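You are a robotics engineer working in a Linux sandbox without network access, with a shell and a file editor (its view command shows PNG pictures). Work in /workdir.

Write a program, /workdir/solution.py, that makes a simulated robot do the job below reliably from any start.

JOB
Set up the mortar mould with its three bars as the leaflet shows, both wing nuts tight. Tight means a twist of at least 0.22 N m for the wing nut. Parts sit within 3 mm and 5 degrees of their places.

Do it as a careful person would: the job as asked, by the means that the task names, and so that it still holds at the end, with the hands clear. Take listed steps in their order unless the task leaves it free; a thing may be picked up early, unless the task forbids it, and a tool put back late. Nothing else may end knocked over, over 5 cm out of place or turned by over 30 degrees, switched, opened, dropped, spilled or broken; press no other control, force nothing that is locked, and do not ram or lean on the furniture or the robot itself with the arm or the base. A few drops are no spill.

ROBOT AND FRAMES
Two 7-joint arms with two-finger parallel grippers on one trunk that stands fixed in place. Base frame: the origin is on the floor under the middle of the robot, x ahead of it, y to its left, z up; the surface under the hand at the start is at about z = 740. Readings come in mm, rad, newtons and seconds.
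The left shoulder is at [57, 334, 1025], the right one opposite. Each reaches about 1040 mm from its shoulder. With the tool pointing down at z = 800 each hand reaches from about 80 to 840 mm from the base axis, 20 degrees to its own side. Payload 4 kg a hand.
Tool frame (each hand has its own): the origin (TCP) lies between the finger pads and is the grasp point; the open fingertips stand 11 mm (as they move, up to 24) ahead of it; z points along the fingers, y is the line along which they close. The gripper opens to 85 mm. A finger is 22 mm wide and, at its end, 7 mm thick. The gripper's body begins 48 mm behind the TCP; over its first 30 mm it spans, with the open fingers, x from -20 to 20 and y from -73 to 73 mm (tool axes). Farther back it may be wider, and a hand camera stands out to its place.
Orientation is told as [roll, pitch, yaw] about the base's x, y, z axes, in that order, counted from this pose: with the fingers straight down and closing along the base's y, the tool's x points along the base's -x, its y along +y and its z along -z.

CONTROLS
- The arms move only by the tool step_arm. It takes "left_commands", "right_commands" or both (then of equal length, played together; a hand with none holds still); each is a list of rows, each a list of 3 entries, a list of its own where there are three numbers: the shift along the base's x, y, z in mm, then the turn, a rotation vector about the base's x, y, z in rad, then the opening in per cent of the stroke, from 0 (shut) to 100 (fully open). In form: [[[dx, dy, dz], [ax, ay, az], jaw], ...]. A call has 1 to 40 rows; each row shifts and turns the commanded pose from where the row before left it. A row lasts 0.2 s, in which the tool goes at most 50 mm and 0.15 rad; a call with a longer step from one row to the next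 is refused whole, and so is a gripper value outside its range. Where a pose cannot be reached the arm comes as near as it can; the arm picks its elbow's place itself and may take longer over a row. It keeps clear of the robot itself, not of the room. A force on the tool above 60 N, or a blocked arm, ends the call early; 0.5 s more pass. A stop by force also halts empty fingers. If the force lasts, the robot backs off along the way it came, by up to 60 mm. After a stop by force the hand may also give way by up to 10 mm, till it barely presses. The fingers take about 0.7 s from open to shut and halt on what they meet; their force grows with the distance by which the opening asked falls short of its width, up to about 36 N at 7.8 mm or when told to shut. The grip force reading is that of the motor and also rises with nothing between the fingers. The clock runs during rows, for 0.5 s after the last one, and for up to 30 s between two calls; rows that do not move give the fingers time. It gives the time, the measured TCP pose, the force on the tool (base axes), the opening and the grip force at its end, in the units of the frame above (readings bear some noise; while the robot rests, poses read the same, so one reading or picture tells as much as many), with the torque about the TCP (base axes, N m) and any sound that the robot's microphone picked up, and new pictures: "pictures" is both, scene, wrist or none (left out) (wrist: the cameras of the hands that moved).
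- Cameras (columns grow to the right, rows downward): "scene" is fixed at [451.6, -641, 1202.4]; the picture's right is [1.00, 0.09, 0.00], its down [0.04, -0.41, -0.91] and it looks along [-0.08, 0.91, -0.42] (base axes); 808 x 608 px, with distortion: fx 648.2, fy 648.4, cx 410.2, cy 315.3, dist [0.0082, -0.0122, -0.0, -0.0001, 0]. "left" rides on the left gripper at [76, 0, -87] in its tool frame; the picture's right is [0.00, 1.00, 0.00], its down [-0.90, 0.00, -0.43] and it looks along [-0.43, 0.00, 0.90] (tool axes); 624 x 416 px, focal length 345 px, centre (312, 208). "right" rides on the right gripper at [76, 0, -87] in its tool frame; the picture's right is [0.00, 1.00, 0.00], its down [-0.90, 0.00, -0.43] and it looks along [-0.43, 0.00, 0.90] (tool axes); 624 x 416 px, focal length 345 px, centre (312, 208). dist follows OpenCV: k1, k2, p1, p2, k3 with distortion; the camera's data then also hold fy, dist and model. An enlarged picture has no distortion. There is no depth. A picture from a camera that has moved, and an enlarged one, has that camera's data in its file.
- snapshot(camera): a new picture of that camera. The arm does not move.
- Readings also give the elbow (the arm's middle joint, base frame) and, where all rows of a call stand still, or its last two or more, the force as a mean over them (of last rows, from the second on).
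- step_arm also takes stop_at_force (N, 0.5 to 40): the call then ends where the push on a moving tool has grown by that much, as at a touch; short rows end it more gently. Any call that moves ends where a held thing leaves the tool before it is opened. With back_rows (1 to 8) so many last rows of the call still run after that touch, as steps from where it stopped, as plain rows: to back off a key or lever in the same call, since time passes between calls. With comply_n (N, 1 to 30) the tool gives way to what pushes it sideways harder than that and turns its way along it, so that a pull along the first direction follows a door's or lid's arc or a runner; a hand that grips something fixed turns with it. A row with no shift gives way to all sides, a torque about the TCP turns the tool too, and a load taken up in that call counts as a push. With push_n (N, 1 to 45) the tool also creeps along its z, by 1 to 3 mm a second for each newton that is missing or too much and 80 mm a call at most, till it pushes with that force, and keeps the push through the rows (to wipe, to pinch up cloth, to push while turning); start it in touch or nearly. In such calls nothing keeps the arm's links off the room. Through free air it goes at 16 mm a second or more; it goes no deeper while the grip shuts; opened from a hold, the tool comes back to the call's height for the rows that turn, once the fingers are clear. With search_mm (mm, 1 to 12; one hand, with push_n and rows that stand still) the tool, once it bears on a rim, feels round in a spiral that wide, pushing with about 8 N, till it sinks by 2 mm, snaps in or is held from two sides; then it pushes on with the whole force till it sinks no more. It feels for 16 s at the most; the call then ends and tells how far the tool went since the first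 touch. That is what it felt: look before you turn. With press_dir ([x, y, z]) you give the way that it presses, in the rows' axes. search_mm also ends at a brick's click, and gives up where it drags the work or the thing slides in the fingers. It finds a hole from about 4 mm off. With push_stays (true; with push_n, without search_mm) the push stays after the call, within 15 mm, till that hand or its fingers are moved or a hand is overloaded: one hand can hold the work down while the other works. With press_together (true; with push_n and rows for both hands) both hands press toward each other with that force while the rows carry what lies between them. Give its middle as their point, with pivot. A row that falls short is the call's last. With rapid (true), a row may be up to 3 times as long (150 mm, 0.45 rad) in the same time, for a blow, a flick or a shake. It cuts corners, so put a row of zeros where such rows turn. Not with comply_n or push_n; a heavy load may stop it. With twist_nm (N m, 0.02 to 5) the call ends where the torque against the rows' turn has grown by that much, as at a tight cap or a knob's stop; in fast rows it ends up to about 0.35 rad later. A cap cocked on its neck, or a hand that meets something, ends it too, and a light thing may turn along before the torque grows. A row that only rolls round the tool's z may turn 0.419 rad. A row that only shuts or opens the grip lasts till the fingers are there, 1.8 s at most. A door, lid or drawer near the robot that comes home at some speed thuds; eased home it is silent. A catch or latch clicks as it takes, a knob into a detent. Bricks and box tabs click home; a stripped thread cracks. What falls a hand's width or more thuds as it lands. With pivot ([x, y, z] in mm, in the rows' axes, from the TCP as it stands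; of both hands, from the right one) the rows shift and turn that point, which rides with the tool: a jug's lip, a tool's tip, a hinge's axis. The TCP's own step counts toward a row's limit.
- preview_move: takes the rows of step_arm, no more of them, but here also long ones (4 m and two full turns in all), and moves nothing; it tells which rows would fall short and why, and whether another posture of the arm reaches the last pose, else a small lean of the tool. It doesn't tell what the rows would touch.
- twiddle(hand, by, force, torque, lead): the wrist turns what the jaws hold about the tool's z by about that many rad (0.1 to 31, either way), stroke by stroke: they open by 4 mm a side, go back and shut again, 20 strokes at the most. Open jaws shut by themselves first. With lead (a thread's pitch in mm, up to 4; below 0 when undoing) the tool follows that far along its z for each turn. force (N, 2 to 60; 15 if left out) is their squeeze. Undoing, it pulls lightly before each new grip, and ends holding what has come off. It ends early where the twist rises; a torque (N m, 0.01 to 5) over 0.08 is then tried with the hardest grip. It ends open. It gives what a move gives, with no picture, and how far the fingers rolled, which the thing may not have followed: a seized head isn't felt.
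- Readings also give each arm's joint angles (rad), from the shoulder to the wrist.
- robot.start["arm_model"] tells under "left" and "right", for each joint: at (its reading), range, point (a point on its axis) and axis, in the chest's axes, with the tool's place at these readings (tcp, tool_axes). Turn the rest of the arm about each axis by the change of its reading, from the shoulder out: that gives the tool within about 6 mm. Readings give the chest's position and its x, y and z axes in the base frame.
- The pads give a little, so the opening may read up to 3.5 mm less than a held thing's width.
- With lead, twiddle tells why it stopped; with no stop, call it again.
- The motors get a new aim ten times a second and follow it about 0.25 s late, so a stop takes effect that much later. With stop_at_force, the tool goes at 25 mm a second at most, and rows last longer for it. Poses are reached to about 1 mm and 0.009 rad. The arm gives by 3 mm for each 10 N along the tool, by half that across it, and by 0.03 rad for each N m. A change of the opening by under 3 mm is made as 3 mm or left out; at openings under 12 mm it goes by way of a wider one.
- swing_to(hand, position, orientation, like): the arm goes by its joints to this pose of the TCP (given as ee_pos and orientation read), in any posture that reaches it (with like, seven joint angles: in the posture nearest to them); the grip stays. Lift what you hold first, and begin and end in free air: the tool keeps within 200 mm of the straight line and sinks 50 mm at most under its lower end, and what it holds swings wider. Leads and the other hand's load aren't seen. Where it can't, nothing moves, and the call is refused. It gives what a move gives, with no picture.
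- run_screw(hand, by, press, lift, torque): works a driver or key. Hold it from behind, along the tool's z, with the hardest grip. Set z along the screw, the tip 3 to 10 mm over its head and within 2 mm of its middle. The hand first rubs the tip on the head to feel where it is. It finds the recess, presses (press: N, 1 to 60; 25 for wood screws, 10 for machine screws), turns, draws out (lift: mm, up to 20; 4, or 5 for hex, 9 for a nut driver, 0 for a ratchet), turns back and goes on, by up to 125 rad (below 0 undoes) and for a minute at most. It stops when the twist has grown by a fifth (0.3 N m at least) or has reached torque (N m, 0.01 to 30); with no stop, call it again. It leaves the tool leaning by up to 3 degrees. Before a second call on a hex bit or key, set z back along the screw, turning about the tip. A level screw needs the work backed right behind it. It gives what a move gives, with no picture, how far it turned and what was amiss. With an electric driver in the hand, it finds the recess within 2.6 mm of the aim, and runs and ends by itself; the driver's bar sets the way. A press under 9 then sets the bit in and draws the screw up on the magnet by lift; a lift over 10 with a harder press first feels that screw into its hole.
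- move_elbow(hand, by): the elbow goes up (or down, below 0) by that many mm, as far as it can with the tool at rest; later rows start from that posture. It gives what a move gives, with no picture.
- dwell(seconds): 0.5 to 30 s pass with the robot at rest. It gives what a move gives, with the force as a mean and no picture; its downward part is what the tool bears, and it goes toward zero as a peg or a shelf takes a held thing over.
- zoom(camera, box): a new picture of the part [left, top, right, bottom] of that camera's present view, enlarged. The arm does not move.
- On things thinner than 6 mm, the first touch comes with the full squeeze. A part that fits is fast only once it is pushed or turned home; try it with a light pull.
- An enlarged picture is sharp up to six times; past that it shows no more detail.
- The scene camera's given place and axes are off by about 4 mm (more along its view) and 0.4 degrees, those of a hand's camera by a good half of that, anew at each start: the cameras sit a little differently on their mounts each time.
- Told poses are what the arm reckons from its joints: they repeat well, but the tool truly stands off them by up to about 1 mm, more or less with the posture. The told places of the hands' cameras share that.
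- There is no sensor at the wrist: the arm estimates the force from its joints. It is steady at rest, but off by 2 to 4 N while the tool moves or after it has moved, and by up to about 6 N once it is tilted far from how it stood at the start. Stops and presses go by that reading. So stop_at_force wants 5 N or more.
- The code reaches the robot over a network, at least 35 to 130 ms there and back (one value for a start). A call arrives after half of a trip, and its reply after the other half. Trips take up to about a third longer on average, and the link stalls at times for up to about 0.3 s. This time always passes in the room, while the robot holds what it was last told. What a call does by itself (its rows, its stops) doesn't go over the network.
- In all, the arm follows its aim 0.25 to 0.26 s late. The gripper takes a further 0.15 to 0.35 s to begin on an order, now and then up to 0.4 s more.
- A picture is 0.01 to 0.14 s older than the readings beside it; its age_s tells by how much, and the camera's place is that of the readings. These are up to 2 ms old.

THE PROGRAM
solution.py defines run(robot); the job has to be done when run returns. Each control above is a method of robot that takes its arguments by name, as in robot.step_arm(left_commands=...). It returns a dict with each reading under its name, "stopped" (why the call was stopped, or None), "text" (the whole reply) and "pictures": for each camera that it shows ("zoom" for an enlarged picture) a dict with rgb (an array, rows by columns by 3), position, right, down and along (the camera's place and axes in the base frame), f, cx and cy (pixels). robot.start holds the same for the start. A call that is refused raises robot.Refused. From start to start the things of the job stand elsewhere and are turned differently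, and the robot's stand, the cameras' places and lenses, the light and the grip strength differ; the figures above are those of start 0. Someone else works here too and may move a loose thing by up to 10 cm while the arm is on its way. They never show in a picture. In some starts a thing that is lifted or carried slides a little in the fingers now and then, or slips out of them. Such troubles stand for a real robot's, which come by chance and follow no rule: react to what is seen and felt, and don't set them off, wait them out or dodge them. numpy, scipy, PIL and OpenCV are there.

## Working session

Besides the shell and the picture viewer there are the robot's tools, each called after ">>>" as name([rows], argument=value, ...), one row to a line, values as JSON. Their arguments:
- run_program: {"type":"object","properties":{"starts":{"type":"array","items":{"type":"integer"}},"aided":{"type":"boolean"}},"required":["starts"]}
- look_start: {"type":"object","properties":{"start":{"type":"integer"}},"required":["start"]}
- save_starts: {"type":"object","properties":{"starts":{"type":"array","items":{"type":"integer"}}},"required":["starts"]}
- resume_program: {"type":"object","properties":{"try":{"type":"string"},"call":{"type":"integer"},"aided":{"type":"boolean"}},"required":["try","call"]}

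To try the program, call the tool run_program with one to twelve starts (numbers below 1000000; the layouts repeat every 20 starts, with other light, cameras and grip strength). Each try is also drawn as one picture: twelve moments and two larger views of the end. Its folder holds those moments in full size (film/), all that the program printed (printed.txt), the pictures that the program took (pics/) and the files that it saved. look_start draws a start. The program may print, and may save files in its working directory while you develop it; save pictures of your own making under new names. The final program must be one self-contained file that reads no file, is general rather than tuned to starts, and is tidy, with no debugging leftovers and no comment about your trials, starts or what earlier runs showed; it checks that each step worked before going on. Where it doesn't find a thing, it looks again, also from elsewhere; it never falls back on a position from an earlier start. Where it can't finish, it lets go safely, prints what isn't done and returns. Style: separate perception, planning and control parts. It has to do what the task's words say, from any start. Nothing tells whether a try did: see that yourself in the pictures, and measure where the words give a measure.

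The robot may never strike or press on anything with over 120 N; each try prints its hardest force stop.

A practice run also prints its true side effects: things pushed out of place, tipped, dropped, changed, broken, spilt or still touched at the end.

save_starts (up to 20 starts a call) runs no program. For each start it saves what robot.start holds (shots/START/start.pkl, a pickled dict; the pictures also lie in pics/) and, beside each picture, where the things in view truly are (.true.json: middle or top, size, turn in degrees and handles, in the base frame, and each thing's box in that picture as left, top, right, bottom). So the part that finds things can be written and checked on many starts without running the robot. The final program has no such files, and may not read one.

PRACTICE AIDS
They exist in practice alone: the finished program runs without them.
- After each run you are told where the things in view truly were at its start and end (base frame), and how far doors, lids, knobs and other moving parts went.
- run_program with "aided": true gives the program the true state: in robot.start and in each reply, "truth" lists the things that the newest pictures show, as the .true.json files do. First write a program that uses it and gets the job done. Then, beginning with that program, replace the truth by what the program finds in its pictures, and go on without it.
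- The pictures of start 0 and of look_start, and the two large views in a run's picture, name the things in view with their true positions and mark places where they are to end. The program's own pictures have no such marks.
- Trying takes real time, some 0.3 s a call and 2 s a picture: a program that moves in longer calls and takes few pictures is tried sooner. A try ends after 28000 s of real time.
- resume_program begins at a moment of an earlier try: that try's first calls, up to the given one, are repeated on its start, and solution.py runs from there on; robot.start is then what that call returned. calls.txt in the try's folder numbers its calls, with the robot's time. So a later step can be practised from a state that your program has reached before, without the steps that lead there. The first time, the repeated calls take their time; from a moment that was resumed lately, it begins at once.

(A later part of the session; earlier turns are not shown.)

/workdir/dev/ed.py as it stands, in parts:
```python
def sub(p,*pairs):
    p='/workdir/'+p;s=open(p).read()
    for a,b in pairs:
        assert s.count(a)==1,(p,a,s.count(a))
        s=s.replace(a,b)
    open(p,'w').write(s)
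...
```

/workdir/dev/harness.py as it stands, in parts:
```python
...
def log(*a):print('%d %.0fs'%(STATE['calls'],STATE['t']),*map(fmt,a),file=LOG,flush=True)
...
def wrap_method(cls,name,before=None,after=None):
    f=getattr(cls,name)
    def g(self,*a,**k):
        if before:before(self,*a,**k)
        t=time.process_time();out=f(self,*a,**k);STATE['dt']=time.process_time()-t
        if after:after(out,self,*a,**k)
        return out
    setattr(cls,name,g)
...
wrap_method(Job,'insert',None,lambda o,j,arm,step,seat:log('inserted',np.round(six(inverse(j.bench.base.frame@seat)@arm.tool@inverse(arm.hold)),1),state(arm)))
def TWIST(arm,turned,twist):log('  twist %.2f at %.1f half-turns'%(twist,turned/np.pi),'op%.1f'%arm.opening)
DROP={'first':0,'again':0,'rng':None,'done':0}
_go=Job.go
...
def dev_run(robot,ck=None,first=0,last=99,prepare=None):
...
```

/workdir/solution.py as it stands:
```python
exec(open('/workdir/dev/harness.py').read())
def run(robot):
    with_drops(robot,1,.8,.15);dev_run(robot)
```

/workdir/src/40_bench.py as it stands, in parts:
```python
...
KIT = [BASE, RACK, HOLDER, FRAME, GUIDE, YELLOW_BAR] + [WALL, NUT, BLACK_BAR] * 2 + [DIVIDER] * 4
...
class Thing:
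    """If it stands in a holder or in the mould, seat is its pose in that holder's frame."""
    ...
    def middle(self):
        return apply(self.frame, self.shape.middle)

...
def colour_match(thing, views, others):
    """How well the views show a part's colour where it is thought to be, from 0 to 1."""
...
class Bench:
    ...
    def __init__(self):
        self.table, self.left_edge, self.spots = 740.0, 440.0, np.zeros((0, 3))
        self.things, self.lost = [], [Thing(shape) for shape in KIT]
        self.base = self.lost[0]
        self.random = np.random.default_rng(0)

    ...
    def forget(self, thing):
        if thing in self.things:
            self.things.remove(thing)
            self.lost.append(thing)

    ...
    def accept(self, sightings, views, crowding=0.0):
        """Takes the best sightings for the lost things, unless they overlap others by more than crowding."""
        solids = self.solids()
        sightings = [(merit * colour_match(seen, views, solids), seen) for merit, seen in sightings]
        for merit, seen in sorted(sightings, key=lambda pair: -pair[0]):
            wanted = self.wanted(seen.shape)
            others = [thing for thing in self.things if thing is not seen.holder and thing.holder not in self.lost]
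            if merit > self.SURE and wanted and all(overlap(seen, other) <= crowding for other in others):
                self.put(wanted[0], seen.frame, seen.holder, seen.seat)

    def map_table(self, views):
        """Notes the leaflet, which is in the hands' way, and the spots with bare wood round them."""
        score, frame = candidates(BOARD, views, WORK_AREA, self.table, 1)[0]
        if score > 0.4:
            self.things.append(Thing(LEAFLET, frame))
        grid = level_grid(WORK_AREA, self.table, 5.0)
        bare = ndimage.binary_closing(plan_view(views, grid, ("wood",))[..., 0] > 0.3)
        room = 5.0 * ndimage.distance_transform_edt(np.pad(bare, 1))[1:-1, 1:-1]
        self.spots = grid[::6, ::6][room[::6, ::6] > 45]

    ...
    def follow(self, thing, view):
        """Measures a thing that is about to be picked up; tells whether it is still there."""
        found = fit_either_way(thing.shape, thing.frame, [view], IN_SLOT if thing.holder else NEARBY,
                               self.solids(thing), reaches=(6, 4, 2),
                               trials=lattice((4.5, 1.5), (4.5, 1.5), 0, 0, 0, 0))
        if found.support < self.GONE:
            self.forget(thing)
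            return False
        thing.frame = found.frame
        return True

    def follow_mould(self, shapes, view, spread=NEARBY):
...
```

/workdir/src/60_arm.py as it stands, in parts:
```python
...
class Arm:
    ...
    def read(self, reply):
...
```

```bash
cd /workdir; cat src/70_job.py
```

```text
# ======================================================================================
# Control: the job
# ======================================================================================

STATIONS = {
    "left": [(400, 100, 90), (400, 310, 90), (400, 520, 90), (570, 560, 270), (570, 350, 270),
             (570, 140, 270)],
    "right": [(400, -330, 90), (400, -110, 90), (570, -70, 270), (570, -280, 270)],
}
ROUNDS = [(0, 0, 0), (70, -90, 90), (0, -50, -90)]
SURVEY_HEIGHT = 1040.0
PARKED = {side: level(420, y, SURVEY_HEIGHT, np.pi) @ DOWN for side, y in (("left", 520), ("right", -460))}
TRIES = 10
RUN_DOWN, TIGHT = 9.2 * np.pi, 0.38
PROBES = [(0, 0), (0, 0), (1, 0), (-1, 0), (0, 1), (0, -1)]


class Job:
    def __init__(self, robot):
        self.arms = {side: Arm(robot, side) for side in ("left", "right")}
        self.reaches = {side: arm.reach for side, arm in self.arms.items()}
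        self.bench = Bench()
        self.measurer = None

    # ---- moving about

    def room(self, *without):
        bench = self.bench
        things = [thing for thing in bench.things + bench.lost if thing.frame is not None and thing not in without]
        return Room(things, bench.table, bench.left_edge + 40, bench.spots)

    def travel(self, arm, goal):
        """Takes the hand to the goal, with the other one out of its way."""
        for other in self.arms.values():
            parked = other.reach.eased(PARKED[other.side])
            if other is not arm and distance(other.aim, parked) > 50:
                self.go(other, parked)
        self.go(arm, goal)

    def go(self, arm, goal):
        load = arm.load.shape.solids_at(inverse(arm.hold)) if arm.load else ()
        opening = max(arm.opening, arm.jaw * FULL_OPENING / 100)
        poses = route(arm.reach, arm.aim, goal, arm.joints[6], self.room(arm.load), opening, load)
        if poses is None:
            raise Setback(f"the {arm.side} arm has no free way")
        arm.move(*poses)
        arm.keep_elbow_up()

    def hover(self, arm, tool, height):
        """Takes the open hand to the lowest free pose that is at least height above the given one."""
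        room = self.room()
        for up in range(height, 400, 15):
            goal = arm.reach.eased(raised(tool, up))
            if room.clearance(goal, FULL_OPENING) > 14:
                arm.set_jaws(FULL_OPENING)
                return self.travel(arm, goal)
        raise Setback(f"the {arm.side} hand has no room")

    # ---- finding things

    def survey(self, dx=0, dy=0, dyaw=0):
        """Pictures of the whole table from above."""
        views = []
        for side, stations in STATIONS.items():
            arm = self.arms[side]
            arm.set_jaws(FULL_OPENING)
            own = []
            for x, y, yaw in stations:
                self.travel(arm, arm.reach.eased(level(x + dx, y + dy, SURVEY_HEIGHT, (yaw + dyaw) * DEG) @ DOWN))
                own.append(arm.look())
                if not len(self.bench.spots):
                    arm.camera.wood = wood_colour(own)
                    self.bench.note_edge(own[-1])
                    for reach in self.reaches.values():
                        reach.leftmost = self.bench.left_edge - 110
            if not len(self.bench.spots):
                mount_from_pads(own)
            views += own
        return views

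    def look_round(self, place):
        """Pictures of the table round a place, from three sides."""
        tools = [level(*place[:2], self.bench.table, yaw * DEG) @ DOWN for yaw in range(0, 360, 30)]
        arm = min(self.arms.values(), key=lambda arm: np.linalg.norm(place - arm.reach.shoulder))
        views = []
        for roll in (-2.0, 0.0, 2.0):
            self.hover(arm, min(tools, key=lambda tool: abs(arm.reach.roll(raised(tool, 190)) - roll)), 190)
            views.append(arm.look())
        return views

    def find(self, shapes):
        """Looks for what is lost, first where it was, until no thing of these shapes is missing."""
        bench = self.bench
        for thing in list(bench.lost):
            if thing in bench.lost and thing.frame is not None:
                place = thing.middle()
                bench.revise(self.look_round(place), (place[:2] - 160, place[:2] + 160))
        for offsets in ROUNDS:
            if not any(thing.shape in shapes for thing in bench.lost):
                return
            views = self.survey(*offsets)
            if not len(bench.spots):
                bench.map_table(views)
            bench.revise(views, WORK_AREA)
        for thing in bench.lost:
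            if thing.shape in shapes:
                raise Setback(f"the {thing.name} is not to be seen", TRIES // 2)

    def measure_mould(self, view, marks, spread=NEARBY):
        if not self.bench.follow_mould(marks, view, spread):
            raise Setback("the mould is not where it was")

    def measure_hold(self, arm, view):
        if not self.bench.follow_load(arm.load, arm.tool @ inverse(arm.hold), view):
            raise Setback(f"the {arm.load.name} is not seen between the fingers")
        arm.hold = inverse(arm.load.frame) @ arm.tool

    # ---- taking up and setting down

    def plan(self, things, goals, entry, building):
        plans = [plan_transfer(self.reaches, thing, goals, self.room(thing), entry, building) for thing in things]
        return min(filter(None, plans), key=lambda plan: plan.cost, default=None)

    def rehearse(self, arm, plan):
        """Makes sure, before anything is gripped, that the arm can go the whole way."""
        start, end = plan.frame @ plan.grip.hold, plan.end @ plan.grip.hold
        way = [raised(start, plan.thing.lift()), raised(end, plan.entry)]
        across = route(arm.reach, *way, arm.joints[6], self.room(plan.thing), plan.grip.width,
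                       plan.thing.shape.solids_at(inverse(plan.grip.hold)))
        if across is None or not arm.can_follow([start, way[0], *across, end]):
            arm.reach.troubles += [start, end]
            raise Setback(f"the {arm.side} arm cannot go that way with the {plan.thing.name}")

    def pick(self, plan):
        arm, thing, grip = self.arms[plan.side], plan.thing, plan.grip
        thing.frame = plan.frame
        self.hover(arm, thing.frame @ grip.hold, 70)
        self.rehearse(arm, plan)
        for height in (30, 0):
            if not self.bench.follow(thing, arm.look()) or angle_between(plan.frame, thing.frame) > 0.15:
                raise Setback(f"the {thing.name} is not where it was")
            arm.grip = grip
            arm.set_jaws(grip.opening)
            if not arm.move(raised(thing.frame @ grip.hold, height), pace=5, stop_at_force=10):
                self.give_up_grip(arm, thing, f"the hand met something on its way down to the {thing.name}")
        arm.work_jaws(0)
        if not arm.holding():
            self.give_up_grip(arm, thing, f"the fingers missed the {thing.name}")
        lift = thing.lift()
        off_centre = (inverse(arm.tool) @ thing.frame @ grip.hold)[1, 3]
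        arm.load, arm.origin = thing, Thing(thing.shape, thing.frame, thing.holder, thing.seat)
        arm.hold = inverse(thing.frame) @ arm.tool @ shift(y=off_centre)
        thing.holder = thing.seat = None
        arm.move(raised(arm.aim, lift), pace=8)

    def give_up_grip(self, arm, thing, reason):
        """The thing is to be looked for anew, and another grip to be preferred."""
        arm.reach.troubles.append(arm.tool)
        self.bench.forget(thing)
        raise Setback(reason)

    def let_go(self, arm):
        """Opens the fingers and draws them up and away."""
        arm.load = None
        arm.work_jaws(arm.grip.release)
        arm.move(raised(arm.aim, 30), pace=15)
        arm.set_jaws(FULL_OPENING)
        arm.move(arm.reach.eased(raised(arm.aim, 40)))

    def set_down(self, arm, goal):
        """Leaves the load as goal (a Thing) says."""
        entry = goal.lift()
        self.travel(arm, raised(goal.frame, entry + 5) @ arm.hold)
        for height in (entry - 8, 0):
            self.bench.follow_load(arm.load, arm.tool @ inverse(arm.hold), arm.look())
            arm.hold = inverse(arm.load.frame) @ arm.tool
            if not arm.move(raised(goal.frame, height) @ arm.hold, pace=2, stop_at_force=7):
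                break
        if goal.holder and (arm.tool - goal.frame @ arm.hold)[2, 3] > 5:
            arm.feel_in(4)
        self.bench.put(arm.load, goal.frame, goal.holder, goal.seat)
        self.let_go(arm)

    def drag(self, thing):
        """Draws a thing that cannot be gripped into the open, by pressing on it with shut fingers."""
        plan = plan_drag(self.reaches, thing, self.room(thing))
        if plan is None:
            self.bench.forget(thing)
            raise Setback(f"the {thing.name} cannot be gripped where it lies")
        side, tool, move = plan
        arm = self.arms[side]
        self.hover(arm, tool, 50)
        self.bench.forget(thing)
        arm.work_jaws(0)
        arm.move(raised(tool, 10), pace=5, stop_at_force=10)
        arm.move(raised(arm.aim, -14), pace=2, stop_at_force=6)
        arm.move(pose(move) @ arm.aim, pace=5, push_n=10, press_dir=[0, 0, -1])
        thing.frame, arm.aim = pose(move) @ thing.frame, arm.tool
        arm.move(raised(arm.aim, 30))

    def next_move(self, things, ladder):
        """A transfer of one of the things to a place on the ladder's last rung from which the first
        can be reached, rung by rung. A rung is its places and the height of entry over them."""
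        places, entry = ladder[-1]
        while plan := self.plan(things, places, entry, len(ladder) == 1):
            if len(ladder) == 1 or any(self.next_move([Thing(plan.thing.shape, plan.end)], ladder[:rungs])
                                       for rungs in range(1, len(ladder))):
                return plan
            places.pop(plan.goal)
        return None

    def rearrange(self, things, seats):
        """Moves one of the things so that it is a step nearer to the seats (the ladder's first rung)."""
        shape, ladder = things[0].shape, [seats]
        for rest in RESTS[shape]:
            places = self.room().resting_places(shape, rest, things[0].middle())
            ladder.append((places, 20))
            if plan := self.next_move(things, ladder):
                self.pick(plan)
                return self.set_down(self.arms[plan.side], Thing(shape, plan.end))
        self.drag(things[0])

    def free_hands(self):
        """Puts back what is still held, draws the hands up and parks them."""
        for arm in self.arms.values():
            if arm.load and arm.holding():
                self.set_down(arm, arm.origin)
            if arm.load:
                arm.load.frame = arm.tool @ inverse(arm.hold)
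                self.bench.forget(arm.load)
            if arm.jaw < 100:
                self.let_go(arm)
            if arm.aim[2, 3] < SURVEY_HEIGHT - 40:
                with suppress(Setback):
                    arm.move(arm.reach.eased(raised(arm.aim, SURVEY_HEIGHT - arm.aim[2, 3])))
        for side in ("right", "left"):
            arm = self.arms[side]
            with suppress(Setback):
                arm.swing(arm.reach.eased(PARKED[side]))

    # ---- building in

    def fetch(self, step):
        """Picks up a part for the step so that it can be built in; gives the arm and the seat."""
        bench = self.bench
        for _ in range(6):
            self.find((BASE, step.shape))
            parts = bench.next_up(step.shape)
            goals = [raised(bench.base.frame @ seat, step.entry - step.depth) for seat in step.seats]
            if plan := self.plan(parts, goals, step.depth + 20, True):
                arm = self.arms[plan.side]
                if self.measurer is not arm:
                    self.hover(arm, plan.end @ plan.grip.hold, 70)
                    self.measure_mould(arm.look(), KIT)
                    self.measurer = arm
                self.pick(plan)
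                return arm, step.seats[plan.goal]
            self.rearrange(parts, (goals, step.depth + 20))
        raise Setback(f"no hand can bring the {step.shape.name} to its place")

    def insert(self, arm, step, seat):
        """Lowers the load into the seat, as far as the fingers have room to go along."""
        def above(height, probe=(0, 0)):
            return raised(self.bench.base.frame @ shift(*probe) @ seat, height) @ arm.hold

        def height():
            return arm.tool[2, 3] - above(0)[2, 3]

        arm.load.holder, arm.load.seat = self.bench.base, seat
        self.travel(arm, above(step.entry + 18))
        room, low = self.room(arm.load), step.entry - step.depth
        while low > 0 and room.clearance(above(low - 1), arm.grip.release) > 2.5:
            low -= 1
        for probe in PROBES:
            for _ in range(2):
                view = arm.look()
                self.measure_hold(arm, view)
                self.measure_mould(view, step.marks, NEARBY / 2)
                arm.trim(above(step.entry + 3, probe))
            arm.aim = above(step.entry + 3, probe)
            arm.move(above(low or -2, probe), pace=2, stop_at_force=8)
            if height() > step.entry - 4:
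                arm.feel_in(2)
            if step.entry - 4 > height() > step.entry - step.depth + 3:
                arm.move(raised(arm.aim, low - height()), pace=2, stop_at_force=20)
            if height() < step.entry - step.depth + 3:
                return
            arm.move(above(step.entry + 4, probe), pace=5)
        raise Setback(f"the {step.shape.name} does not go in")

    def inspect(self, part, marks):
        """How far the part stands above its seat."""
        arm = self.measurer
        if distance(arm.aim, part.frame) > 200:
            self.hover(arm, max((part.frame @ grip.hold for grip in GRIPS[part.shape] if not grip.cost),
                                key=lambda tool: -abs(arm.reach.roll(tool))), 70)
        view = arm.look()
        self.measure_mould(view, marks)
        height = self.bench.above_seat(part, view)
        if height is None:
            raise Setback(f"the {part.name} is not in its place")
        return height

    def build_in(self, step):
        bench = self.bench
        self.find((BASE, step.shape))
        part, placed = bench.seated(step.shape, step.seats[0]), False
        if part is None:
            arm, seat = self.fetch(step)
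            part, placed = arm.load, True
            self.insert(arm, step, seat)
            bench.put(part, bench.base.frame @ seat, bench.base, seat)
            self.let_go(arm)
        height = self.inspect(part, step.marks)
        if height > (step.entry - step.depth + 3 if part.shape is NUT else 6):
            bench.put(part, part.frame)
            raise Setback(f"the {part.name} stands {height:.0f} mm above its seat")
        if part.shape is NUT and placed:
            self.screw(self.measurer, part, RUN_DOWN, np.pi)

    def screw(self, arm, nut, angle, piece):
        """Turns a nut on by its boss, a piece at a time, until it is tight or the angle is done.

        The twist is what the hand feels at the end of a piece, less what it feels once it is open.
        """
        arm.grip = GRIPS[NUT][0]
        aligned = raised(self.bench.base.frame @ nut.seat, 1) @ arm.grip.hold
        start = plan_strokes(arm.reach, self.room(nut), aligned)
        stroke, turned, twist = (yaw_of(start) - yaw_of(aligned)) % np.pi, 0.0, 0.0
        self.hover(arm, start @ turn(stroke * Z), 40)
        arm.set_jaws(CLEAR_OF_WINGS)
        if not arm.move(start @ turn(stroke * Z), pace=5, stop_at_force=10):
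            raise Setback("the hand met something on its way down to the wing nut")
        while turned < angle and twist < TIGHT:
            if stroke > np.pi - 0.2:
                arm.roll(-np.pi)
                arm.keep_elbow_up()
                stroke -= np.pi
                arm.trim(start @ turn(stroke * Z))
            arm.work_jaws(0)
            if not arm.holding():
                raise Setback("the fingers missed the wing nut")
            before, push = yaw_of(arm.aim), {"push_n": 5} if piece > 1 and turned < np.pi else {}
            if not arm.roll(min(piece, np.pi - stroke), piece / 16, twist_nm=TIGHT - 0.03, **push):
                arm.roll(0.05)
            step = wrap(before - yaw_of(arm.aim) - 1) + 1
            twist = arm.moment[2]
            arm.work_jaws(CLEAR_OF_WINGS)
            twist -= arm.moment[2]
            stroke, turned = stroke + step, turned + step
            TWIST(arm, turned, twist)
        self.let_go(arm)
        return twist

    def tighten(self):
        """Both nuts are nearly down by now; one tightened alone would lever the far end up."""
        self.find((BASE, NUT))
        nuts = sorted(self.bench.mould((NUT,)), key=lambda nut: distance(nut.frame, self.measurer.aim))
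        for nut in nuts + nuts[:1]:
            self.inspect(nut, (BASE, FRAME, GUIDE))
            if self.screw(self.measurer, nut, 2 * RUN_DOWN, np.pi / 4) < TIGHT:
                raise Setback("a wing nut does not come tight")
        for nut in nuts:
            if self.inspect(nut, (BASE, FRAME, GUIDE)) > 3:
                raise Setback("a wing nut is stuck above the guide")

    # ---- the whole job

    def tasks(self):
        tasks = [(step.title, partial(self.build_in, step)) for step in STEPS]
        tasks.insert(-len(BAR_HOLES), ("both wing nuts tight", self.tighten))
        return tasks

    def carry_out(self, title, task):
        tries = 0
        while tries < TRIES:
            try:
                if tries or not self.bench.things:
                    self.free_hands()
                task()
                return True
            except Setback as setback:
                print(f"Setback with {title}: {setback}.")
                tries += setback.tries
        return False

    def withdraw(self):
        for _ in range(3):
            try:
                return self.free_hands()
            except Setback as setback:
                print(f"Setback with clearing the hands: {setback}.")
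```

```bash
cd /workdir; cat /tmp/null.py; cat dev/t_revise.py; cat dev/ed.py; cat lg; cat dev/load.py
```

```text
exec(open('/workdir/dev/load.py').read())
for a in sys.argv[1:]:
    r,n=a.split(':');d=pickle.load(open(f'/workdir/runs/{r}/revise{n}.pkl','rb'))
    b=load_bench(d['bench']);Vs=[unpack(v) for v in d['views']];b.revise(Vs,d['area']);o=[]
    for sh in COLOURS:
        b.lost=[Thing(sh,pose())];so=b.solids()
        s=[(m*colour_match(x,Vs,so),x) for m,x in b.astray(Vs,d['area'])]
        s=[(m,x) for m,x in s if all(overlap(x,t)<=.3 for t in b.things)]
        o.append('%s %.2f'%(sh.name[-7:],max([m for m,x in s],default=0)))
    print(a,' '.join(o),flush=True)
exec(open('/workdir/dev/load.py').read())
_accept=Bench.accept
def accept(self,s,views,*a):
    s=list(s);before=list(self.lost);so=self.solids();s2=[(m*colour_match(x,views,so),x) for m,x in s];_accept(self,s,views,*a);s=sorted(s2,key=lambda p:-p[0])
    got=[t for t in before if t not in self.lost];used=[any(x.frame is t.frame for t in got) for m,x in s]
    if s:print('    ','; '.join('%s %.2f %s'%(x.name[-6:],m,(x.middle().round(),P(x.frame).split('|')[1]) if len(before)<5 else '') for (m,x),u in zip(s,used) if u),'| rej',' '.join('%s %.2f'%(x.name[-6:],m) for (m,x) in [p for p,u in zip(s,used) if not u][:3]))
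Bench.accept=accept
ims=[]
for a in sys.argv[1:]:
    r,n=a.split(':');d=pickle.load(open(f'/workdir/runs/{r}/revise{n}.pkl','rb'))
    b=load_bench(d['bench']);Vs=[unpack(v) for v in d['views']];lost=list(b.lost);t=time.time()
    print(a,[x.name for x in lost] if len(lost)<5 else 'all');b.revise(Vs,d['area'])
    print('     %.0fs lost'%(time.time()-t),[x.name for x in b.lost],[(x.name,[o.name for o in b.things if x.lies_on(o)]) for x in b.things if x.holder is None and any(map(x.lies_on,b.things))])
    if len(lost)<5:
        for v in Vs[:2]:ims.append(draw(v,[Trace(v,x.shape,x.frame,b.solids(x)).search(2) for x in lost if x in b.things]))
if ims:mont('/tmp/a.png',ims,4,470)
def sub(p,*pairs):
    p='/workdir/'+p;s=open(p).read()
    for a,b in pairs:
        assert s.count(a)==1,(p,a,s.count(a))
        s=s.replace(a,b)
    open(p,'w').write(s)
def cut(p,a,b,new):
    p='/workdir/'+p;s=open(p).read();i=s.index(a);j=s.index(b,i) if b else len(s);open(p,'w').write(s[:i]+new+s[j:])
B='src/40_bench.py';Pn='src/50_planning.py';A='src/60_arm.py';J='src/70_job.py';M='src/25_models.py';V='src/30_vision.py';S='src/35_search.py';H='dev/harness.py'
#!/bin/bash
d=${1:-$(ls -d /workdir/runs/* | tail -1)}
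sed -e 's/stopped in row \([0-9]*\) ([a-z]* hand): the force on the tool changed by as much as was asked; the commanded pose now lies on the row.s line, as far along as the tool got/TOUCH@\1/' -e 's/np.float..//g' -e 's/  */ /g' $d/log.txt | grep -v '! step_arm TOUCH' | cut -c1-${W:-330}
import glob as _g, pickle, sys, os, json, time
for _f in sorted(_g.glob('/workdir/src/[0-8]*.py')):exec(compile(open(_f).read(),_f,'exec'))
sys.path.insert(0,'/workdir/dev');from mont import mont
import warnings;warnings.filterwarnings('ignore','Gimbal')
np.set_printoptions(precision=2,suppress=True,linewidth=170)
def draw(v,trs=(),s=1,solids=()):
    im=cv2.resize(v.rgb.astype(np.uint8)[:,:,::-1],None,fx=s,fy=s,interpolation=cv2.INTER_CUBIC)
    for so in solids:
        c=so.corners; loc=apply(inverse(v.frame),c)
        if (loc[:,2]<3).any():continue
        h=cv2.convexHull(np.round((v.pixels(c)+.5)*s).astype(np.int32));cv2.polylines(im,[h],True,(255,255,0),1)
    for t in trs:
        for p,q,w in zip(t.pixels,t.targets,t.weights):
            c=(0,255,0) if w>0 and np.linalg.norm(p-q)<1 else (0,0,255)
            cv2.circle(im,tuple(np.round(((p+.5)*s-.5)*16).astype(int)),int(11*max(1,s*.7)),c,-1,cv2.LINE_AA,4)
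    return im
def P(T):
    return '[%.1f %.1f %.1f | %s]'%(*T[:3,3],' '.join('%.1f'%a for a in Rotation.from_matrix(T[:3,:3]).as_euler('xyz')/DEG))
def pack(v):return dict(rgb=v.rgb.astype(np.uint8),f=v.focal,cx=v.centre[0]+.5,cy=v.centre[1]+.5,tool=v.tool,lens=inverse(v.tool)@v.frame,opening=v.opening,wood=v.camera.wood)
def unpack(d,cam=None):return View(d,d['tool'],cam or Camera(d['lens'],d.get('wood')),d['opening'])
def truth(s):
    th={}
    for c in('scene','left','right'):
        for t in json.load(open(f'/workdir/shots/{s%20}/pics/000_{c}.true.json'))['things']:
            th[(t['name'],tuple(t['centre']))]=t
    return list(th.values())

def load_survey(path):
    D=pickle.load(open(path,'rb'));V={}
    for side in D:
        cam=Camera(D[side][0]['lens']);V[side]=[unpack(d,cam) for d in D[side]];cam.wood=wood_colour(V[side])
    return V
def six(T):return np.r_[T[:3,3],Rotation.from_matrix(T[:3,:3]).as_rotvec()*1000]
SHAPES={s.name:s for s in(BASE,WALL,FRAME,GUIDE,NUT,DIVIDER,BLACK_BAR,YELLOW_BAR,RACK,HOLDER,LEAFLET)}
def dump_bench(b):
    T=b.things+b.lost
    return dict(table=b.table,spots=b.spots,edge=b.left_edge,n=len(b.things),things=[(t.name,t.frame,T.index(t.holder) if t.holder else None,t.seat) for t in T])
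def load_bench(d):
    b=Bench();b.table,b.spots,b.left_edge=d['table'],d['spots'],d.get('edge',600);T=[Thing(SHAPES[n],f,None,s) for n,f,h,s in d['things']]
    for t,x in zip(T,d['things']):t.holder=None if x[2] is None else T[x[2]]
    b.things,b.lost=T[:d['n']],T[d['n']:];b.base=[t for t in T if t.shape is BASE][0];return b
def load_dbg(path):
    d=pickle.load(open(path,'rb'));v=d['view']
    if v['rgb'] is None:v['rgb']=cv2.imdecode(v['png'],1)
    d['view']=unpack(v);d['others']=[Solid(c,p.astype(float)) for c,p in d['others']];return d
def plan_map(b,path='/tmp/a.png',extra=(),s=1.0,area=((150,-450),(1000,750))):
    (x0,y0),(x1,y1)=area;im=np.full((int((x1-x0)*s),int((y1-y0)*s),3),255,np.uint8)
    px=lambda p:np.round(np.column_stack([(y1-p[:,1])*s,(x1-p[:,0])*s])).astype(np.int32)
    for p in px(b.spots):cv2.circle(im,tuple(p),1,(0,160,0),-1)
    for t in b.things:
        for so in t.solids():cv2.polylines(im,[cv2.convexHull(px(so.corners))],True,(0,0,0),1)
    for so in extra:cv2.polylines(im,[cv2.convexHull(px(so.corners))],True,(0,0,255),1)
    if path:cv2.imwrite(path,im)
    return im
def offline_job(ck):
    d=pickle.load(open(ck,'rb'))
    class R:start=d['start']
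    j=Job(R);j.bench=load_bench(d['bench'])
    for r in j.reaches.values():r.leftmost=j.bench.left_edge-110
    return j
```

```bash
cd /workdir; cp -r src src_old4; python3 - <<'E'
exec(open('dev/ed.py').read())
sub(J,("            TWIST(arm, turned, twist)\n",""))
sub(H,("def TWIST(arm,turned,twist):log('  twist %.2f at %.1f half-turns'%(twist,turned/np.pi),'op%.1f'%arm.opening)\n",
"wrap_method(Job,'screw',lambda j,*a:STATE.update(c0=STATE['calls']),lambda o,j,arm,*a:log('  screwed: twist %.2f in %d calls'%(o,STATE['calls']-STATE['c0'])))\n"))
sub(B,("        self.things, self.lost = [], [Thing(shape) for shape in KIT]\n","        self.things, self.lost, self.refuted = [], [Thing(shape) for shape in KIT], []\n"),
("""        sightings = [(merit * colour_match(seen, views, solids), seen) for merit, seen in sightings]
""","""        sightings = [(merit * colour_match(seen, views, solids) * self.trust(seen), seen) for merit, seen in sightings]
"""),
("""    def map_table(self, views):""","""    def trust(self, seen):
        \"\"\"Falls each time that a closer look has shown no such thing at that place.\"\"\"
        return 0.85 ** sum(other.shape is seen.shape and np.linalg.norm(other.middle() - seen.middle()) < 10
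                           for other in self.refuted)

    def map_table(self, views):"""),
("""        if found.support < self.GONE:
            self.forget(thing)
            return False
        thing.frame = found.frame
""","""        if found.support < self.GONE:
            self.refuted.append(replace(thing))
            self.forget(thing)
            return False
        thing.frame = found.frame
"""))
E
cat > build <<'E'
#!/bin/bash
cd /workdir; cat src/*.py > solution.py; python3 -m pyflakes solution.py 2>/dev/null; wc -l solution.py
E
cat > devsol <<'E'
#!/bin/bash
cd /workdir; printf "exec(open('/workdir/dev/harness.py').read())\ndef run(robot):\n    %s\n" "${1:-dev_run(robot)}" > solution.py; cat solution.py
E
chmod +x build devsol; ./devsol "with_drops(robot,2,.5,.1);dev_run(robot)"; python3 dev/t_revise.py 027_start12:2
```

```text
exec(open('/workdir/dev/harness.py').read())
def run(robot):
    with_drops(robot,2,.5,.1);dev_run(robot)
027_start12:2 ['wall']
      | rej wall 0.06
     wall 0.52 (array([449., 209., 759.]), ' 90.0 -0.0 -122.4]') | rej 
     6s lost [] [('wall', ['mould base'])]
```

>>> run_program(starts=[12,14,15,16,18,19], aided=true)

```text
start 12: the program ran to its end; ended at 3155 s after 1243 calls; force stops 0; side effects: none; picture: runs/028_start12/film.png
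truly, at the start (base frame, mm): mould base middle [473.0, 189.0, 788.0], turned -101.0 degrees; grooved wall middle [429.0, 547.0, 760.0], turned 69.0 degrees; grooved wall middle [595.0, 246.0, 760.0], turned 77.0 degrees; brass divider middle [379.0, -34.0, 766.0], turned -92.0 degrees; brass divider middle [377.0, -78.0, 766.0], turned -92.0 degrees; brass divider middle [376.0, -122.0, 766.0], turned -92.0 degrees; brass divider middle [375.0, -166.0, 766.0], turned -92.0 degrees; red hopper frame middle [565.0, 533.0, 748.0], turned 112.0 degrees; blue bar guide middle [344.0, 167.0, 746.0], turned -85.0 degrees; black collared bar middle [622.0, -54.0, 788.0], turned -76.0 degrees; yellow collared bar middle [635.0, -108.0, 788.0], turned -76.0 degrees; black collared bar middle [610.0, -1.0, 788.0], turned -76.0 degrees; wing nut middle [469.0, -118.0, 748.0], turned 90.0 degrees; wing nut middle [490.0, -232.0, 748.0], turned 176.0 degrees; divider holder middle [377.0, -100.0, 749.0], turned -92.0 degrees; bar holder middle [622.0, -54.0, 756.0], turned -76.0 degrees
truly, at the end (base frame, mm): mould base middle [473.0, 189.0, 788.0], turned -101.0 degrees; grooved wall middle [499.0, 184.0, 772.0], turned 79.0 degrees; grooved wall middle [447.0, 194.0, 772.0], turned -101.0 degrees; brass divider middle [469.0, 165.0, 772.0], turned -101.0 degrees; brass divider middle [477.0, 212.0, 772.0], turned -101.0 degrees; brass divider middle [487.0, 260.0, 772.0], turned 79.0 degrees; brass divider middle [460.0, 118.0, 772.0], turned 80.0 degrees; red hopper frame middle [473.0, 189.0, 800.0], turned 79.0 degrees; blue bar guide middle [473.0, 189.0, 814.0], turned -101.0 degrees; black collared bar middle [482.0, 236.0, 804.0], turned -125.0 degrees;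 yellow collared bar middle [473.0, 189.0, 804.0], turned -157.0 degrees; black collared bar middle [464.0, 142.0, 804.0], turned -101.0 degrees; wing nut middle [453.0, 81.0, 830.0], turned -104.0 degrees; wing nut middle [493.0, 297.0, 830.0], turned 13.0 degrees
Setback with a divider in its grooves: the left arm stopped: the divider slipped out.
Setback with a divider in its grooves: the left arm stopped: the divider slipped out.
Setback with a divider in its grooves: the left arm stopped: the divider slipped out.
Setback with the bar guide: the right arm stopped: the bar guide slipped out.
Setback with a wing nut on its stud: the right arm stopped: the wing nut slipped out.
Setback with a wing nut on its stud: the wing nut is not where it was.
Setback with a wing nut on its stud: the fingers missed the wing nut.
Setback with a wing nut on its stud: the wing nut is not where it was.
Setback with a wing nut on its stud: the right arm stopped: the wing nut slipped out.
Setback with a wing nut on its stud: the wing nut is not where it was.
Setback with a wing nut on its stud: no hand can bring the wing nut to its place.
Setback with a wing nut on its stud: the wing nut is not where it was.
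Setback with a wing nut on its stud: the wing nut is not where it was.
Setback with a wing nut on its stud: the right arm stopped: the wing nut slipped out.
Setback with a wing nut on its stud: the wing nut is not where it was.
Setback with a wing nut on its stud: the left arm cannot go that way with the wing nut.
Setback with the black bar in its hole: the right arm stopped: the black bar slipped out.
Setback with the black bar in its hole: the right arm stopped: the black bar slipped out.
Setback with the yellow bar in its hole: the right arm stopped: the yellow bar slipped out.
Setback with the black bar in its hole: the left arm stopped: the black bar slipped out.
Setback with the black bar in its hole: the black bar is not in its place.
The mould is set up.

start 14: the program ran to its end; ended at 3159 s after 1175 calls; force stops 0; side effects: none; picture: runs/028_start14/film.png
truly, at the start (base frame, mm): mould base middle [504.0, 8.0, 788.0], turned 3.0 degrees; grooved wall middle [462.0, 276.0, 760.0], turned -102.0 degrees; grooved wall middle [534.0, 314.0, 760.0], turned 96.0 degrees; brass divider middle [442.0, -149.0, 766.0], turned -79.0 degrees; brass divider middle [451.0, -193.0, 766.0], turned -79.0 degrees; brass divider middle [459.0, -236.0, 766.0], turned -79.0 degrees; brass divider middle [467.0, -279.0, 766.0], turned -79.0 degrees; red hopper frame middle [661.0, 284.0, 748.0], turned -93.0 degrees; blue bar guide middle [361.0, 388.0, 746.0], turned -97.0 degrees; black collared bar middle [636.0, -156.0, 788.0], turned -76.0 degrees; yellow collared bar middle [649.0, -210.0, 788.0], turned -76.0 degrees; black collared bar middle [623.0, -103.0, 788.0], turned -76.0 degrees; wing nut middle [348.0, -161.0, 748.0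], turned -110.0 degrees; wing nut middle [654.0, -346.0, 748.0], turned -80.0 degrees; divider holder middle [455.0, -214.0, 749.0], turned -79.0 degrees; bar holder middle [636.0, -156.0, 756.0], turned -76.0 degrees
truly, at the end (base frame, mm): mould base middle [516.0, 23.0, 788.0], turned 2.0 degrees; grooved wall middle [517.0, -3.0, 772.0], turned 2.0 degrees; grooved wall middle [515.0, 49.0, 772.0], turned -178.0 degrees; brass divider middle [445.0, 19.0, 772.0], turned -178.0 degrees; brass divider middle [492.0, 21.0, 772.0], turned -178.0 degrees; brass divider middle [540.0, 23.0, 772.0], turned -178.0 degrees; red hopper frame middle [516.0, 23.0, 800.0], turned 2.0 degrees; blue bar guide middle [517.0, 23.0, 814.0], turned 2.0 degrees; black collared bar middle [469.0, 21.0, 804.0], turned 90.0 degrees; yellow collared bar middle [517.0, 23.0, 804.0], turned -97.0 degrees; black collared bar middle [564.0, 25.0, 804.0], turned 155.0 degrees; wing nut middle [626.0, 27.0, 830.0], turned -69.0 degrees; wing nut middle [407.0, 18.0, 830.0], turned 3.0 degrees; divider holder middle [455.0, -214.0, 749.0], turned -79.0 degrees
Setback with a wall on its pins: the left arm stopped: the wall slipped out.
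Setback with a wall on its pins: the left arm stopped: the wall slipped out.
Setback with a wall on its pins: the left arm stopped: the wall slipped out.
Setback with a divider in its grooves: the right arm stopped: the divider slipped out.
Setback with a divider in its grooves: the right arm stopped: the divider slipped out.
Setback with a divider in its grooves: the fingers missed the divider.
Setback with a divider in its grooves: the left arm stopped: stopped in row 3 (left hand): the arm was blocked (hand on something outside); the commanded pose is now the measured one.
Setback with a divider in its grooves: the mould is not where it was.
Setback with the hopper frame: the left arm stopped: the hopper frame slipped out.
Setback with the bar guide: the left arm stopped: the bar guide slipped out.
Setback with the bar guide: the right arm cannot go that way with the bar guide.
Setback with the bar guide: the left arm stopped: stopped in row 30 (left hand): the arm was blocked (upper arm on something outside); the commanded pose is now the measured one.
Setback with the bar guide: the left arm stopped: the bar guide slipped out.
Setback with a wing nut on its stud: the left arm stopped: the wing nut slipped out.
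Setback with a wing nut on its stud: the right arm stopped: out of reach.
Setback with a wing nut on its stud: the wing nut is not where it was.
Setback with a wing nut on its stud: the wing nut is not where it was.
Setback with a wing nut on its stud: the wing nut is not where it was.
Setback with a wing nut on its stud: the right arm stopped: the wing nut slipped out.
Setback with a wing nut on its stud: the fingers missed the wing nut.
Setback with the black bar in its hole: the right arm stopped: the black bar slipped out.
Setback with the black bar in its hole: the right arm stopped: the black bar slipped out.
Setback with the black bar in its hole: the right arm stopped: the black bar slipped out.
Setback with the yellow bar in its hole: the right arm stopped: the yellow bar slipped out.
The mould is set up.

start 15: the program ran to its end; ended at 1589 s after 704 calls; force stops 0; side effects: none; picture: runs/028_start15/film.png
truly, at the start (base frame, mm): mould base middle [557.0, 211.0, 788.0], turned 103.0 degrees; grooved wall middle [382.0, 541.0, 760.0], turned 111.0 degrees; grooved wall middle [459.0, 415.0, 760.0], turned 179.0 degrees; brass divider middle [469.0, -50.0, 766.0], turned -73.0 degrees; brass divider middle [482.0, -92.0, 766.0], turned -73.0 degrees; brass divider middle [495.0, -134.0, 766.0], turned -73.0 degrees; brass divider middle [508.0, -176.0, 766.0], turned -73.0 degrees; red hopper frame middle [585.0, 555.0, 748.0], turned -143.0 degrees; blue bar guide middle [381.0, 122.0, 746.0], turned -86.0 degrees; black collared bar middle [622.0, -27.0, 788.0], turned -91.0 degrees; yellow collared bar middle [621.0, -82.0, 788.0], turned -91.0 degrees; black collared bar middle [624.0, 28.0, 788.0], turned -91.0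 degrees; wing nut middle [354.0, -211.0, 748.0], turned 106.0 degrees; wing nut middle [595.0, -246.0, 748.0], turned -114.0 degrees; divider holder middle [488.0, -113.0, 749.0], turned -73.0 degrees; steel thumb nut middle [615.0, -455.0, 747.0], turned -90.0 degrees
truly, at the end (base frame, mm): mould base middle [556.0, 211.0, 788.0], turned 103.0 degrees; grooved wall middle [582.0, 217.0, 772.0], turned 103.0 degrees; grooved wall middle [531.0, 205.0, 772.0], turned -77.0 degrees; brass divider middle [563.0, 188.0, 772.0], turned -77.0 degrees; brass divider middle [572.0, 141.0, 772.0], turned -77.0 degrees; brass divider middle [552.0, 235.0, 772.0], turned -77.0 degrees; red hopper frame middle [556.0, 211.0, 800.0], turned -77.0 degrees; blue bar guide middle [556.0, 212.0, 814.0], turned 103.0 degrees; black collared bar middle [546.0, 258.0, 804.0], turned -20.0 degrees; yellow collared bar middle [557.0, 211.0, 804.0], turned -19.0 degrees; black collared bar middle [567.0, 164.0, 804.0], turned -77.0 degrees; wing nut middle [532.0, 318.0, 830.0], turned -145.0 degrees; wing nut middle [581.0, 104.0, 830.0], turned 102.0 degrees
Setback with a wall on its pins: the left arm stopped: the wall slipped out.
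Setback with a wall on its pins: the left arm stopped: the wall slipped out.
Setback with a divider in its grooves: the left arm stopped: the divider slipped out.
Setback with the hopper frame: the left arm stopped: the hopper frame slipped out.
Setback with the bar guide: the left arm stopped: the bar guide slipped out.
Setback with a wing nut on its stud: the right arm stopped: the wing nut slipped out.
The mould is set up.

start 16: the program ran to its end; ended at 633 s after 234 calls; force stops 0; side effects: none; picture: runs/028_start16/film.png
truly, at the start (base frame, mm): mould base middle [476.0, 211.0, 788.0], turned -90.0 degrees; grooved wall middle [558.0, 278.0, 760.0], turned 85.0 degrees; grooved wall middle [542.0, 548.0, 760.0], turned -47.0 degrees; brass divider middle [332.0, 18.0, 766.0], turned -96.0 degrees; brass divider middle [327.0, -26.0, 766.0], turned -96.0 degrees; brass divider middle [322.0, -70.0, 766.0], turned -96.0 degrees; brass divider middle [317.0, -113.0, 766.0], turned -96.0 degrees; red hopper frame middle [354.0, 502.0, 748.0], turned 124.0 degrees; blue bar guide middle [359.0, 201.0, 746.0], turned -78.0 degrees; black collared bar middle [464.0, -54.0, 788.0], turned -73.0 degrees; yellow collared bar middle [479.0, -107.0, 788.0], turned -73.0 degrees; black collared bar middle [448.0, -1.0, 788.0], turned -73.0 degrees; wing nut middle [691.0, -32.0, 748.0], turned -93.0 degrees; wing nut middle [283.0, 101.0, 748.0], turned 90.0 degrees; bar holder middle [464.0, -54.0, 756.0], turned -73.0 degrees; divider holder middle [324.0, -48.0, 749.0], turned -96.0 degrees
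truly, at the end (base frame, mm): mould base middle [476.0, 211.0, 788.0], turned -90.0 degrees; grooved wall middle [450.0, 211.0, 772.0], turned -90.0 degrees; grooved wall middle [417.0, -241.0, 834.0], turned -30.0 degrees; brass divider middle [332.0, 18.0, 766.0], turned -96.0 degrees; brass divider middle [327.0, -26.0, 766.0], turned -96.0 degrees; brass divider middle [322.0, -70.0, 766.0], turned -96.0 degrees; brass divider middle [317.0, -113.0, 766.0], turned -96.0 degrees; red hopper frame middle [354.0, 502.0, 748.0], turned 124.0 degrees; blue bar guide middle [359.0, 201.0, 746.0], turned -78.0 degrees; black collared bar middle [464.0, -54.0, 788.0], turned -73.0 degrees; black collared bar middle [448.0, -1.0, 788.0], turned -73.0 degrees; wing nut middle [691.0, -32.0, 748.0], turned -93.0 degrees; wing nut middle [283.0, 101.0, 748.0], turned 90.0 degrees
Setback with a wall on its pins: the left arm stopped: the wall slipped out.
Setback with a wall on its pins: the hand met something on its way down to the wall.
Setback with a wall on its pins: the hand met something on its way down to the wall.
Setback with a wall on its pins: the hand met something on its way down to the wall.
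Setback with a wall on its pins: the hand met something on its way down to the wall.
Setback with a wall on its pins: the hand met something on its way down to the wall.
Setback with a wall on its pins: the hand met something on its way down to the wall.
Setback with a wall on its pins: the hand met something on its way down to the wall.
Setback with a wall on its pins: the hand met something on its way down to the wall.
Setback with a wall on its pins: the hand met something on its way down to the wall.
Setback with a wall on its pins: the hand met something on its way down to the wall.
Not done: a wall on its pins; a divider in its grooves; a divider in its grooves; a divider in its grooves; a divider in its grooves; the hopper frame; the bar guide; a wing nut on its stud; a wing nut on its stud; both wing nuts tight; the black bar in its hole; the yellow bar in its hole; the black bar in its hole

start 18: the program ran to its end; ended at 1423 s after 556 calls; force stops 0; side effects: none; picture: runs/028_start18/film.png
truly, at the start (base frame, mm): mould base middle [506.0, 173.0, 788.0], turned 102.0 degrees; grooved wall middle [436.0, 501.0, 760.0], turned -119.0 degrees; grooved wall middle [527.0, 459.0, 760.0], turned -98.0 degrees; brass divider middle [529.0, -40.0, 766.0], turned -95.0 degrees; brass divider middle [525.0, -84.0, 766.0], turned -95.0 degrees; brass divider middle [521.0, -128.0, 766.0], turned -95.0 degrees; brass divider middle [517.0, -171.0, 766.0], turned -95.0 degrees; red hopper frame middle [671.0, 530.0, 748.0], turned 82.0 degrees; blue bar guide middle [371.0, 155.0, 746.0], turned 91.0 degrees; black collared bar middle [619.0, -108.0, 788.0], turned -92.0 degrees; yellow collared bar middle [618.0, -163.0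, 788.0], turned -92.0 degrees; black collared bar middle [621.0, -53.0, 788.0], turned -92.0 degrees; wing nut middle [677.0, 87.0, 748.0], turned -26.0 degrees; wing nut middle [420.0, -14.0, 748.0], turned 174.0 degrees; divider holder middle [523.0, -106.0, 749.0], turned -95.0 degrees; bar holder middle [619.0, -108.0, 756.0], turned -92.0 degrees
truly, at the end (base frame, mm): mould base middle [506.0, 173.0, 788.0], turned 102.0 degrees; grooved wall middle [532.0, 178.0, 772.0], turned 102.0 degrees; grooved wall middle [481.0, 167.0, 772.0], turned -78.0 degrees; brass divider middle [491.0, 243.0, 772.0], turned -78.0 degrees; brass divider middle [521.0, 102.0, 772.0], turned -78.0 degrees; brass divider middle [512.0, 149.0, 772.0], turned -78.0 degrees; brass divider middle [502.0, 196.0, 772.0], turned -78.0 degrees; red hopper frame middle [506.0, 172.0, 800.0], turned 102.0 degrees; blue bar guide middle [506.0, 172.0, 814.0], turned 102.0 degrees; black collared bar middle [619.0, -108.0, 788.0], turned -92.0 degrees; yellow collared bar middle [618.0, -163.0, 788.0], turned -92.0 degrees; wing nut middle [688.0, 211.0, 748.0], turned 47.0 degrees; wing nut middle [404.0, -109.0, 748.0], turned 0.0 degrees
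Setback with a wall on its pins: the left arm stopped: the wall slipped out.
Setback with a divider in its grooves: the left arm stopped: the divider slipped out.
Setback with a divider in its grooves: the left arm stopped: the divider slipped out.
Setback with a divider in its grooves: the left arm stopped: the divider slipped out.
Setback with the bar guide: the left arm stopped: the bar guide slipped out.
Setback with a wing nut on its stud: the fingers missed the wing nut.
Setback with a wing nut on its stud: the wing nut is not where it was.
Setback with a wing nut on its stud: the wing nut is not where it was.
Setback with a wing nut on its stud: the fingers missed the wing nut.
Setback with a wing nut on its stud: the right arm stopped: stopped in row 1 (right hand): the held thing left the tool; the commanded pose is now the measured one.
Setback with a wing nut on its stud: the fingers missed the wing nut.
Setback with a wing nut on its stud: the left arm stopped: the wing nut slipped out.
Setback with a wing nut on its stud: the fingers missed the wing nut.
Setback with a wing nut on its stud: the hand met something on its way down to the wing nut.
Setback with a wing nut on its stud: the wing nut is not where it was.
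Not done: a wing nut on its stud; a wing nut on its stud; both wing nuts tight; the black bar in its hole; the yellow bar in its hole; the black bar in its hole

start 19: the program ran to its end; ended at 1026 s after 428 calls; force stops 0; side effects: none; picture: runs/028_start19/film.png
truly, at the start (base frame, mm): mould base middle [504.0, 95.0, 788.0], turned 78.0 degrees; grooved wall middle [423.0, 358.0, 760.0], turned -68.0 degrees; grooved wall middle [322.0, 286.0, 760.0], turned 77.0 degrees; brass divider middle [360.0, -87.0, 766.0], turned -88.0 degrees; brass divider middle [361.0, -131.0, 766.0], turned -88.0 degrees; brass divider middle [363.0, -175.0, 766.0], turned -88.0 degrees; brass divider middle [365.0, -219.0, 766.0], turned -88.0 degrees; red hopper frame middle [647.0, 430.0, 748.0], turned 38.0 degrees; blue bar guide middle [381.0, 79.0, 746.0], turned -91.0 degrees; black collared bar middle [509.0, -221.0, 788.0], turned -107.0 degrees; yellow collared bar middle [493.0, -274.0, 788.0], turned -107.0 degrees; black collared bar middle [525.0, -168.0, 788.0], turned -107.0 degrees; wing nut middle [607.0, -243.0, 748.0], turned -116.0 degrees; wing nut middle [418.0, -302.0, 748.0], turned -105.0 degrees; bar holder middle [509.0, -221.0, 756.0], turned -107.0 degrees; divider holder middle [362.0, -153.0, 749.0], turned -88.0 degrees
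truly, at the end (base frame, mm): mould base middle [504.0, 95.0, 788.0], turned 78.0 degrees; grooved wall middle [478.0, 101.0, 772.0], turned -102.0 degrees; grooved wall middle [529.0, 90.0, 772.0], turned 78.0 degrees; brass divider middle [509.0, 119.0, 772.0], turned -102.0 degrees; brass divider middle [499.0, 72.0, 772.0], turned 78.0 degrees; brass divider middle [489.0, 25.0, 772.0], turned -102.0 degrees; brass divider middle [519.0, 166.0, 772.0], turned -102.0 degrees; red hopper frame middle [504.0, 95.0, 800.0], turned 78.0 degrees; blue bar guide middle [503.0, 96.0, 814.0], turned -102.0 degrees; black collared bar middle [509.0, -221.0, 788.0], turned -107.0 degrees; yellow collared bar middle [493.0, -274.0, 788.0], turned -107.0 degrees; black collared bar middle [525.0, -168.0, 788.0], turned -107.0 degrees; wing nut middle [540.0, -422.0, 748.0], turned 88.0 degrees; wing nut middle [481.0, -12.0, 832.0], turned 38.0 degrees; steel thumb nut middle [615.0, -555.0, 747.0], turned -90.0 degrees; bar holder middle [509.0, -221.0, 756.0], turned -107.0 degrees
Setback with a wall on its pins: the right arm stopped: the wall slipped out.
Setback with a wall on its pins: the mould is not where it was.
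Setback with a divider in its grooves: the left arm stopped: the divider slipped out.
Setback with a wing nut on its stud: the left arm stopped: the wing nut slipped out.
Setback with a wing nut on its stud: the wing nut is not where it was.
Setback with a wing nut on its stud: the wing nut is not where it was.
Setback with a wing nut on its stud: the right arm cannot go that way with the wing nut.
Setback with a wing nut on its stud: the right arm stopped: out of reach.
Setback with a wing nut on its stud: the right arm stopped: out of reach.
Setback with a wing nut on its stud: the right arm stopped: out of reach.
Setback with a wing nut on its stud: the right arm stopped: out of reach.
Setback with a wing nut on its stud: the right arm stopped: out of reach.
Setback with a wing nut on its stud: the right arm stopped: out of reach.
Setback with a wing nut on its stud: the right arm stopped: out of reach.
Not done: a wing nut on its stud; both wing nuts tight; the black bar in its hole; the yellow bar in its hole; the black bar in its hole
```

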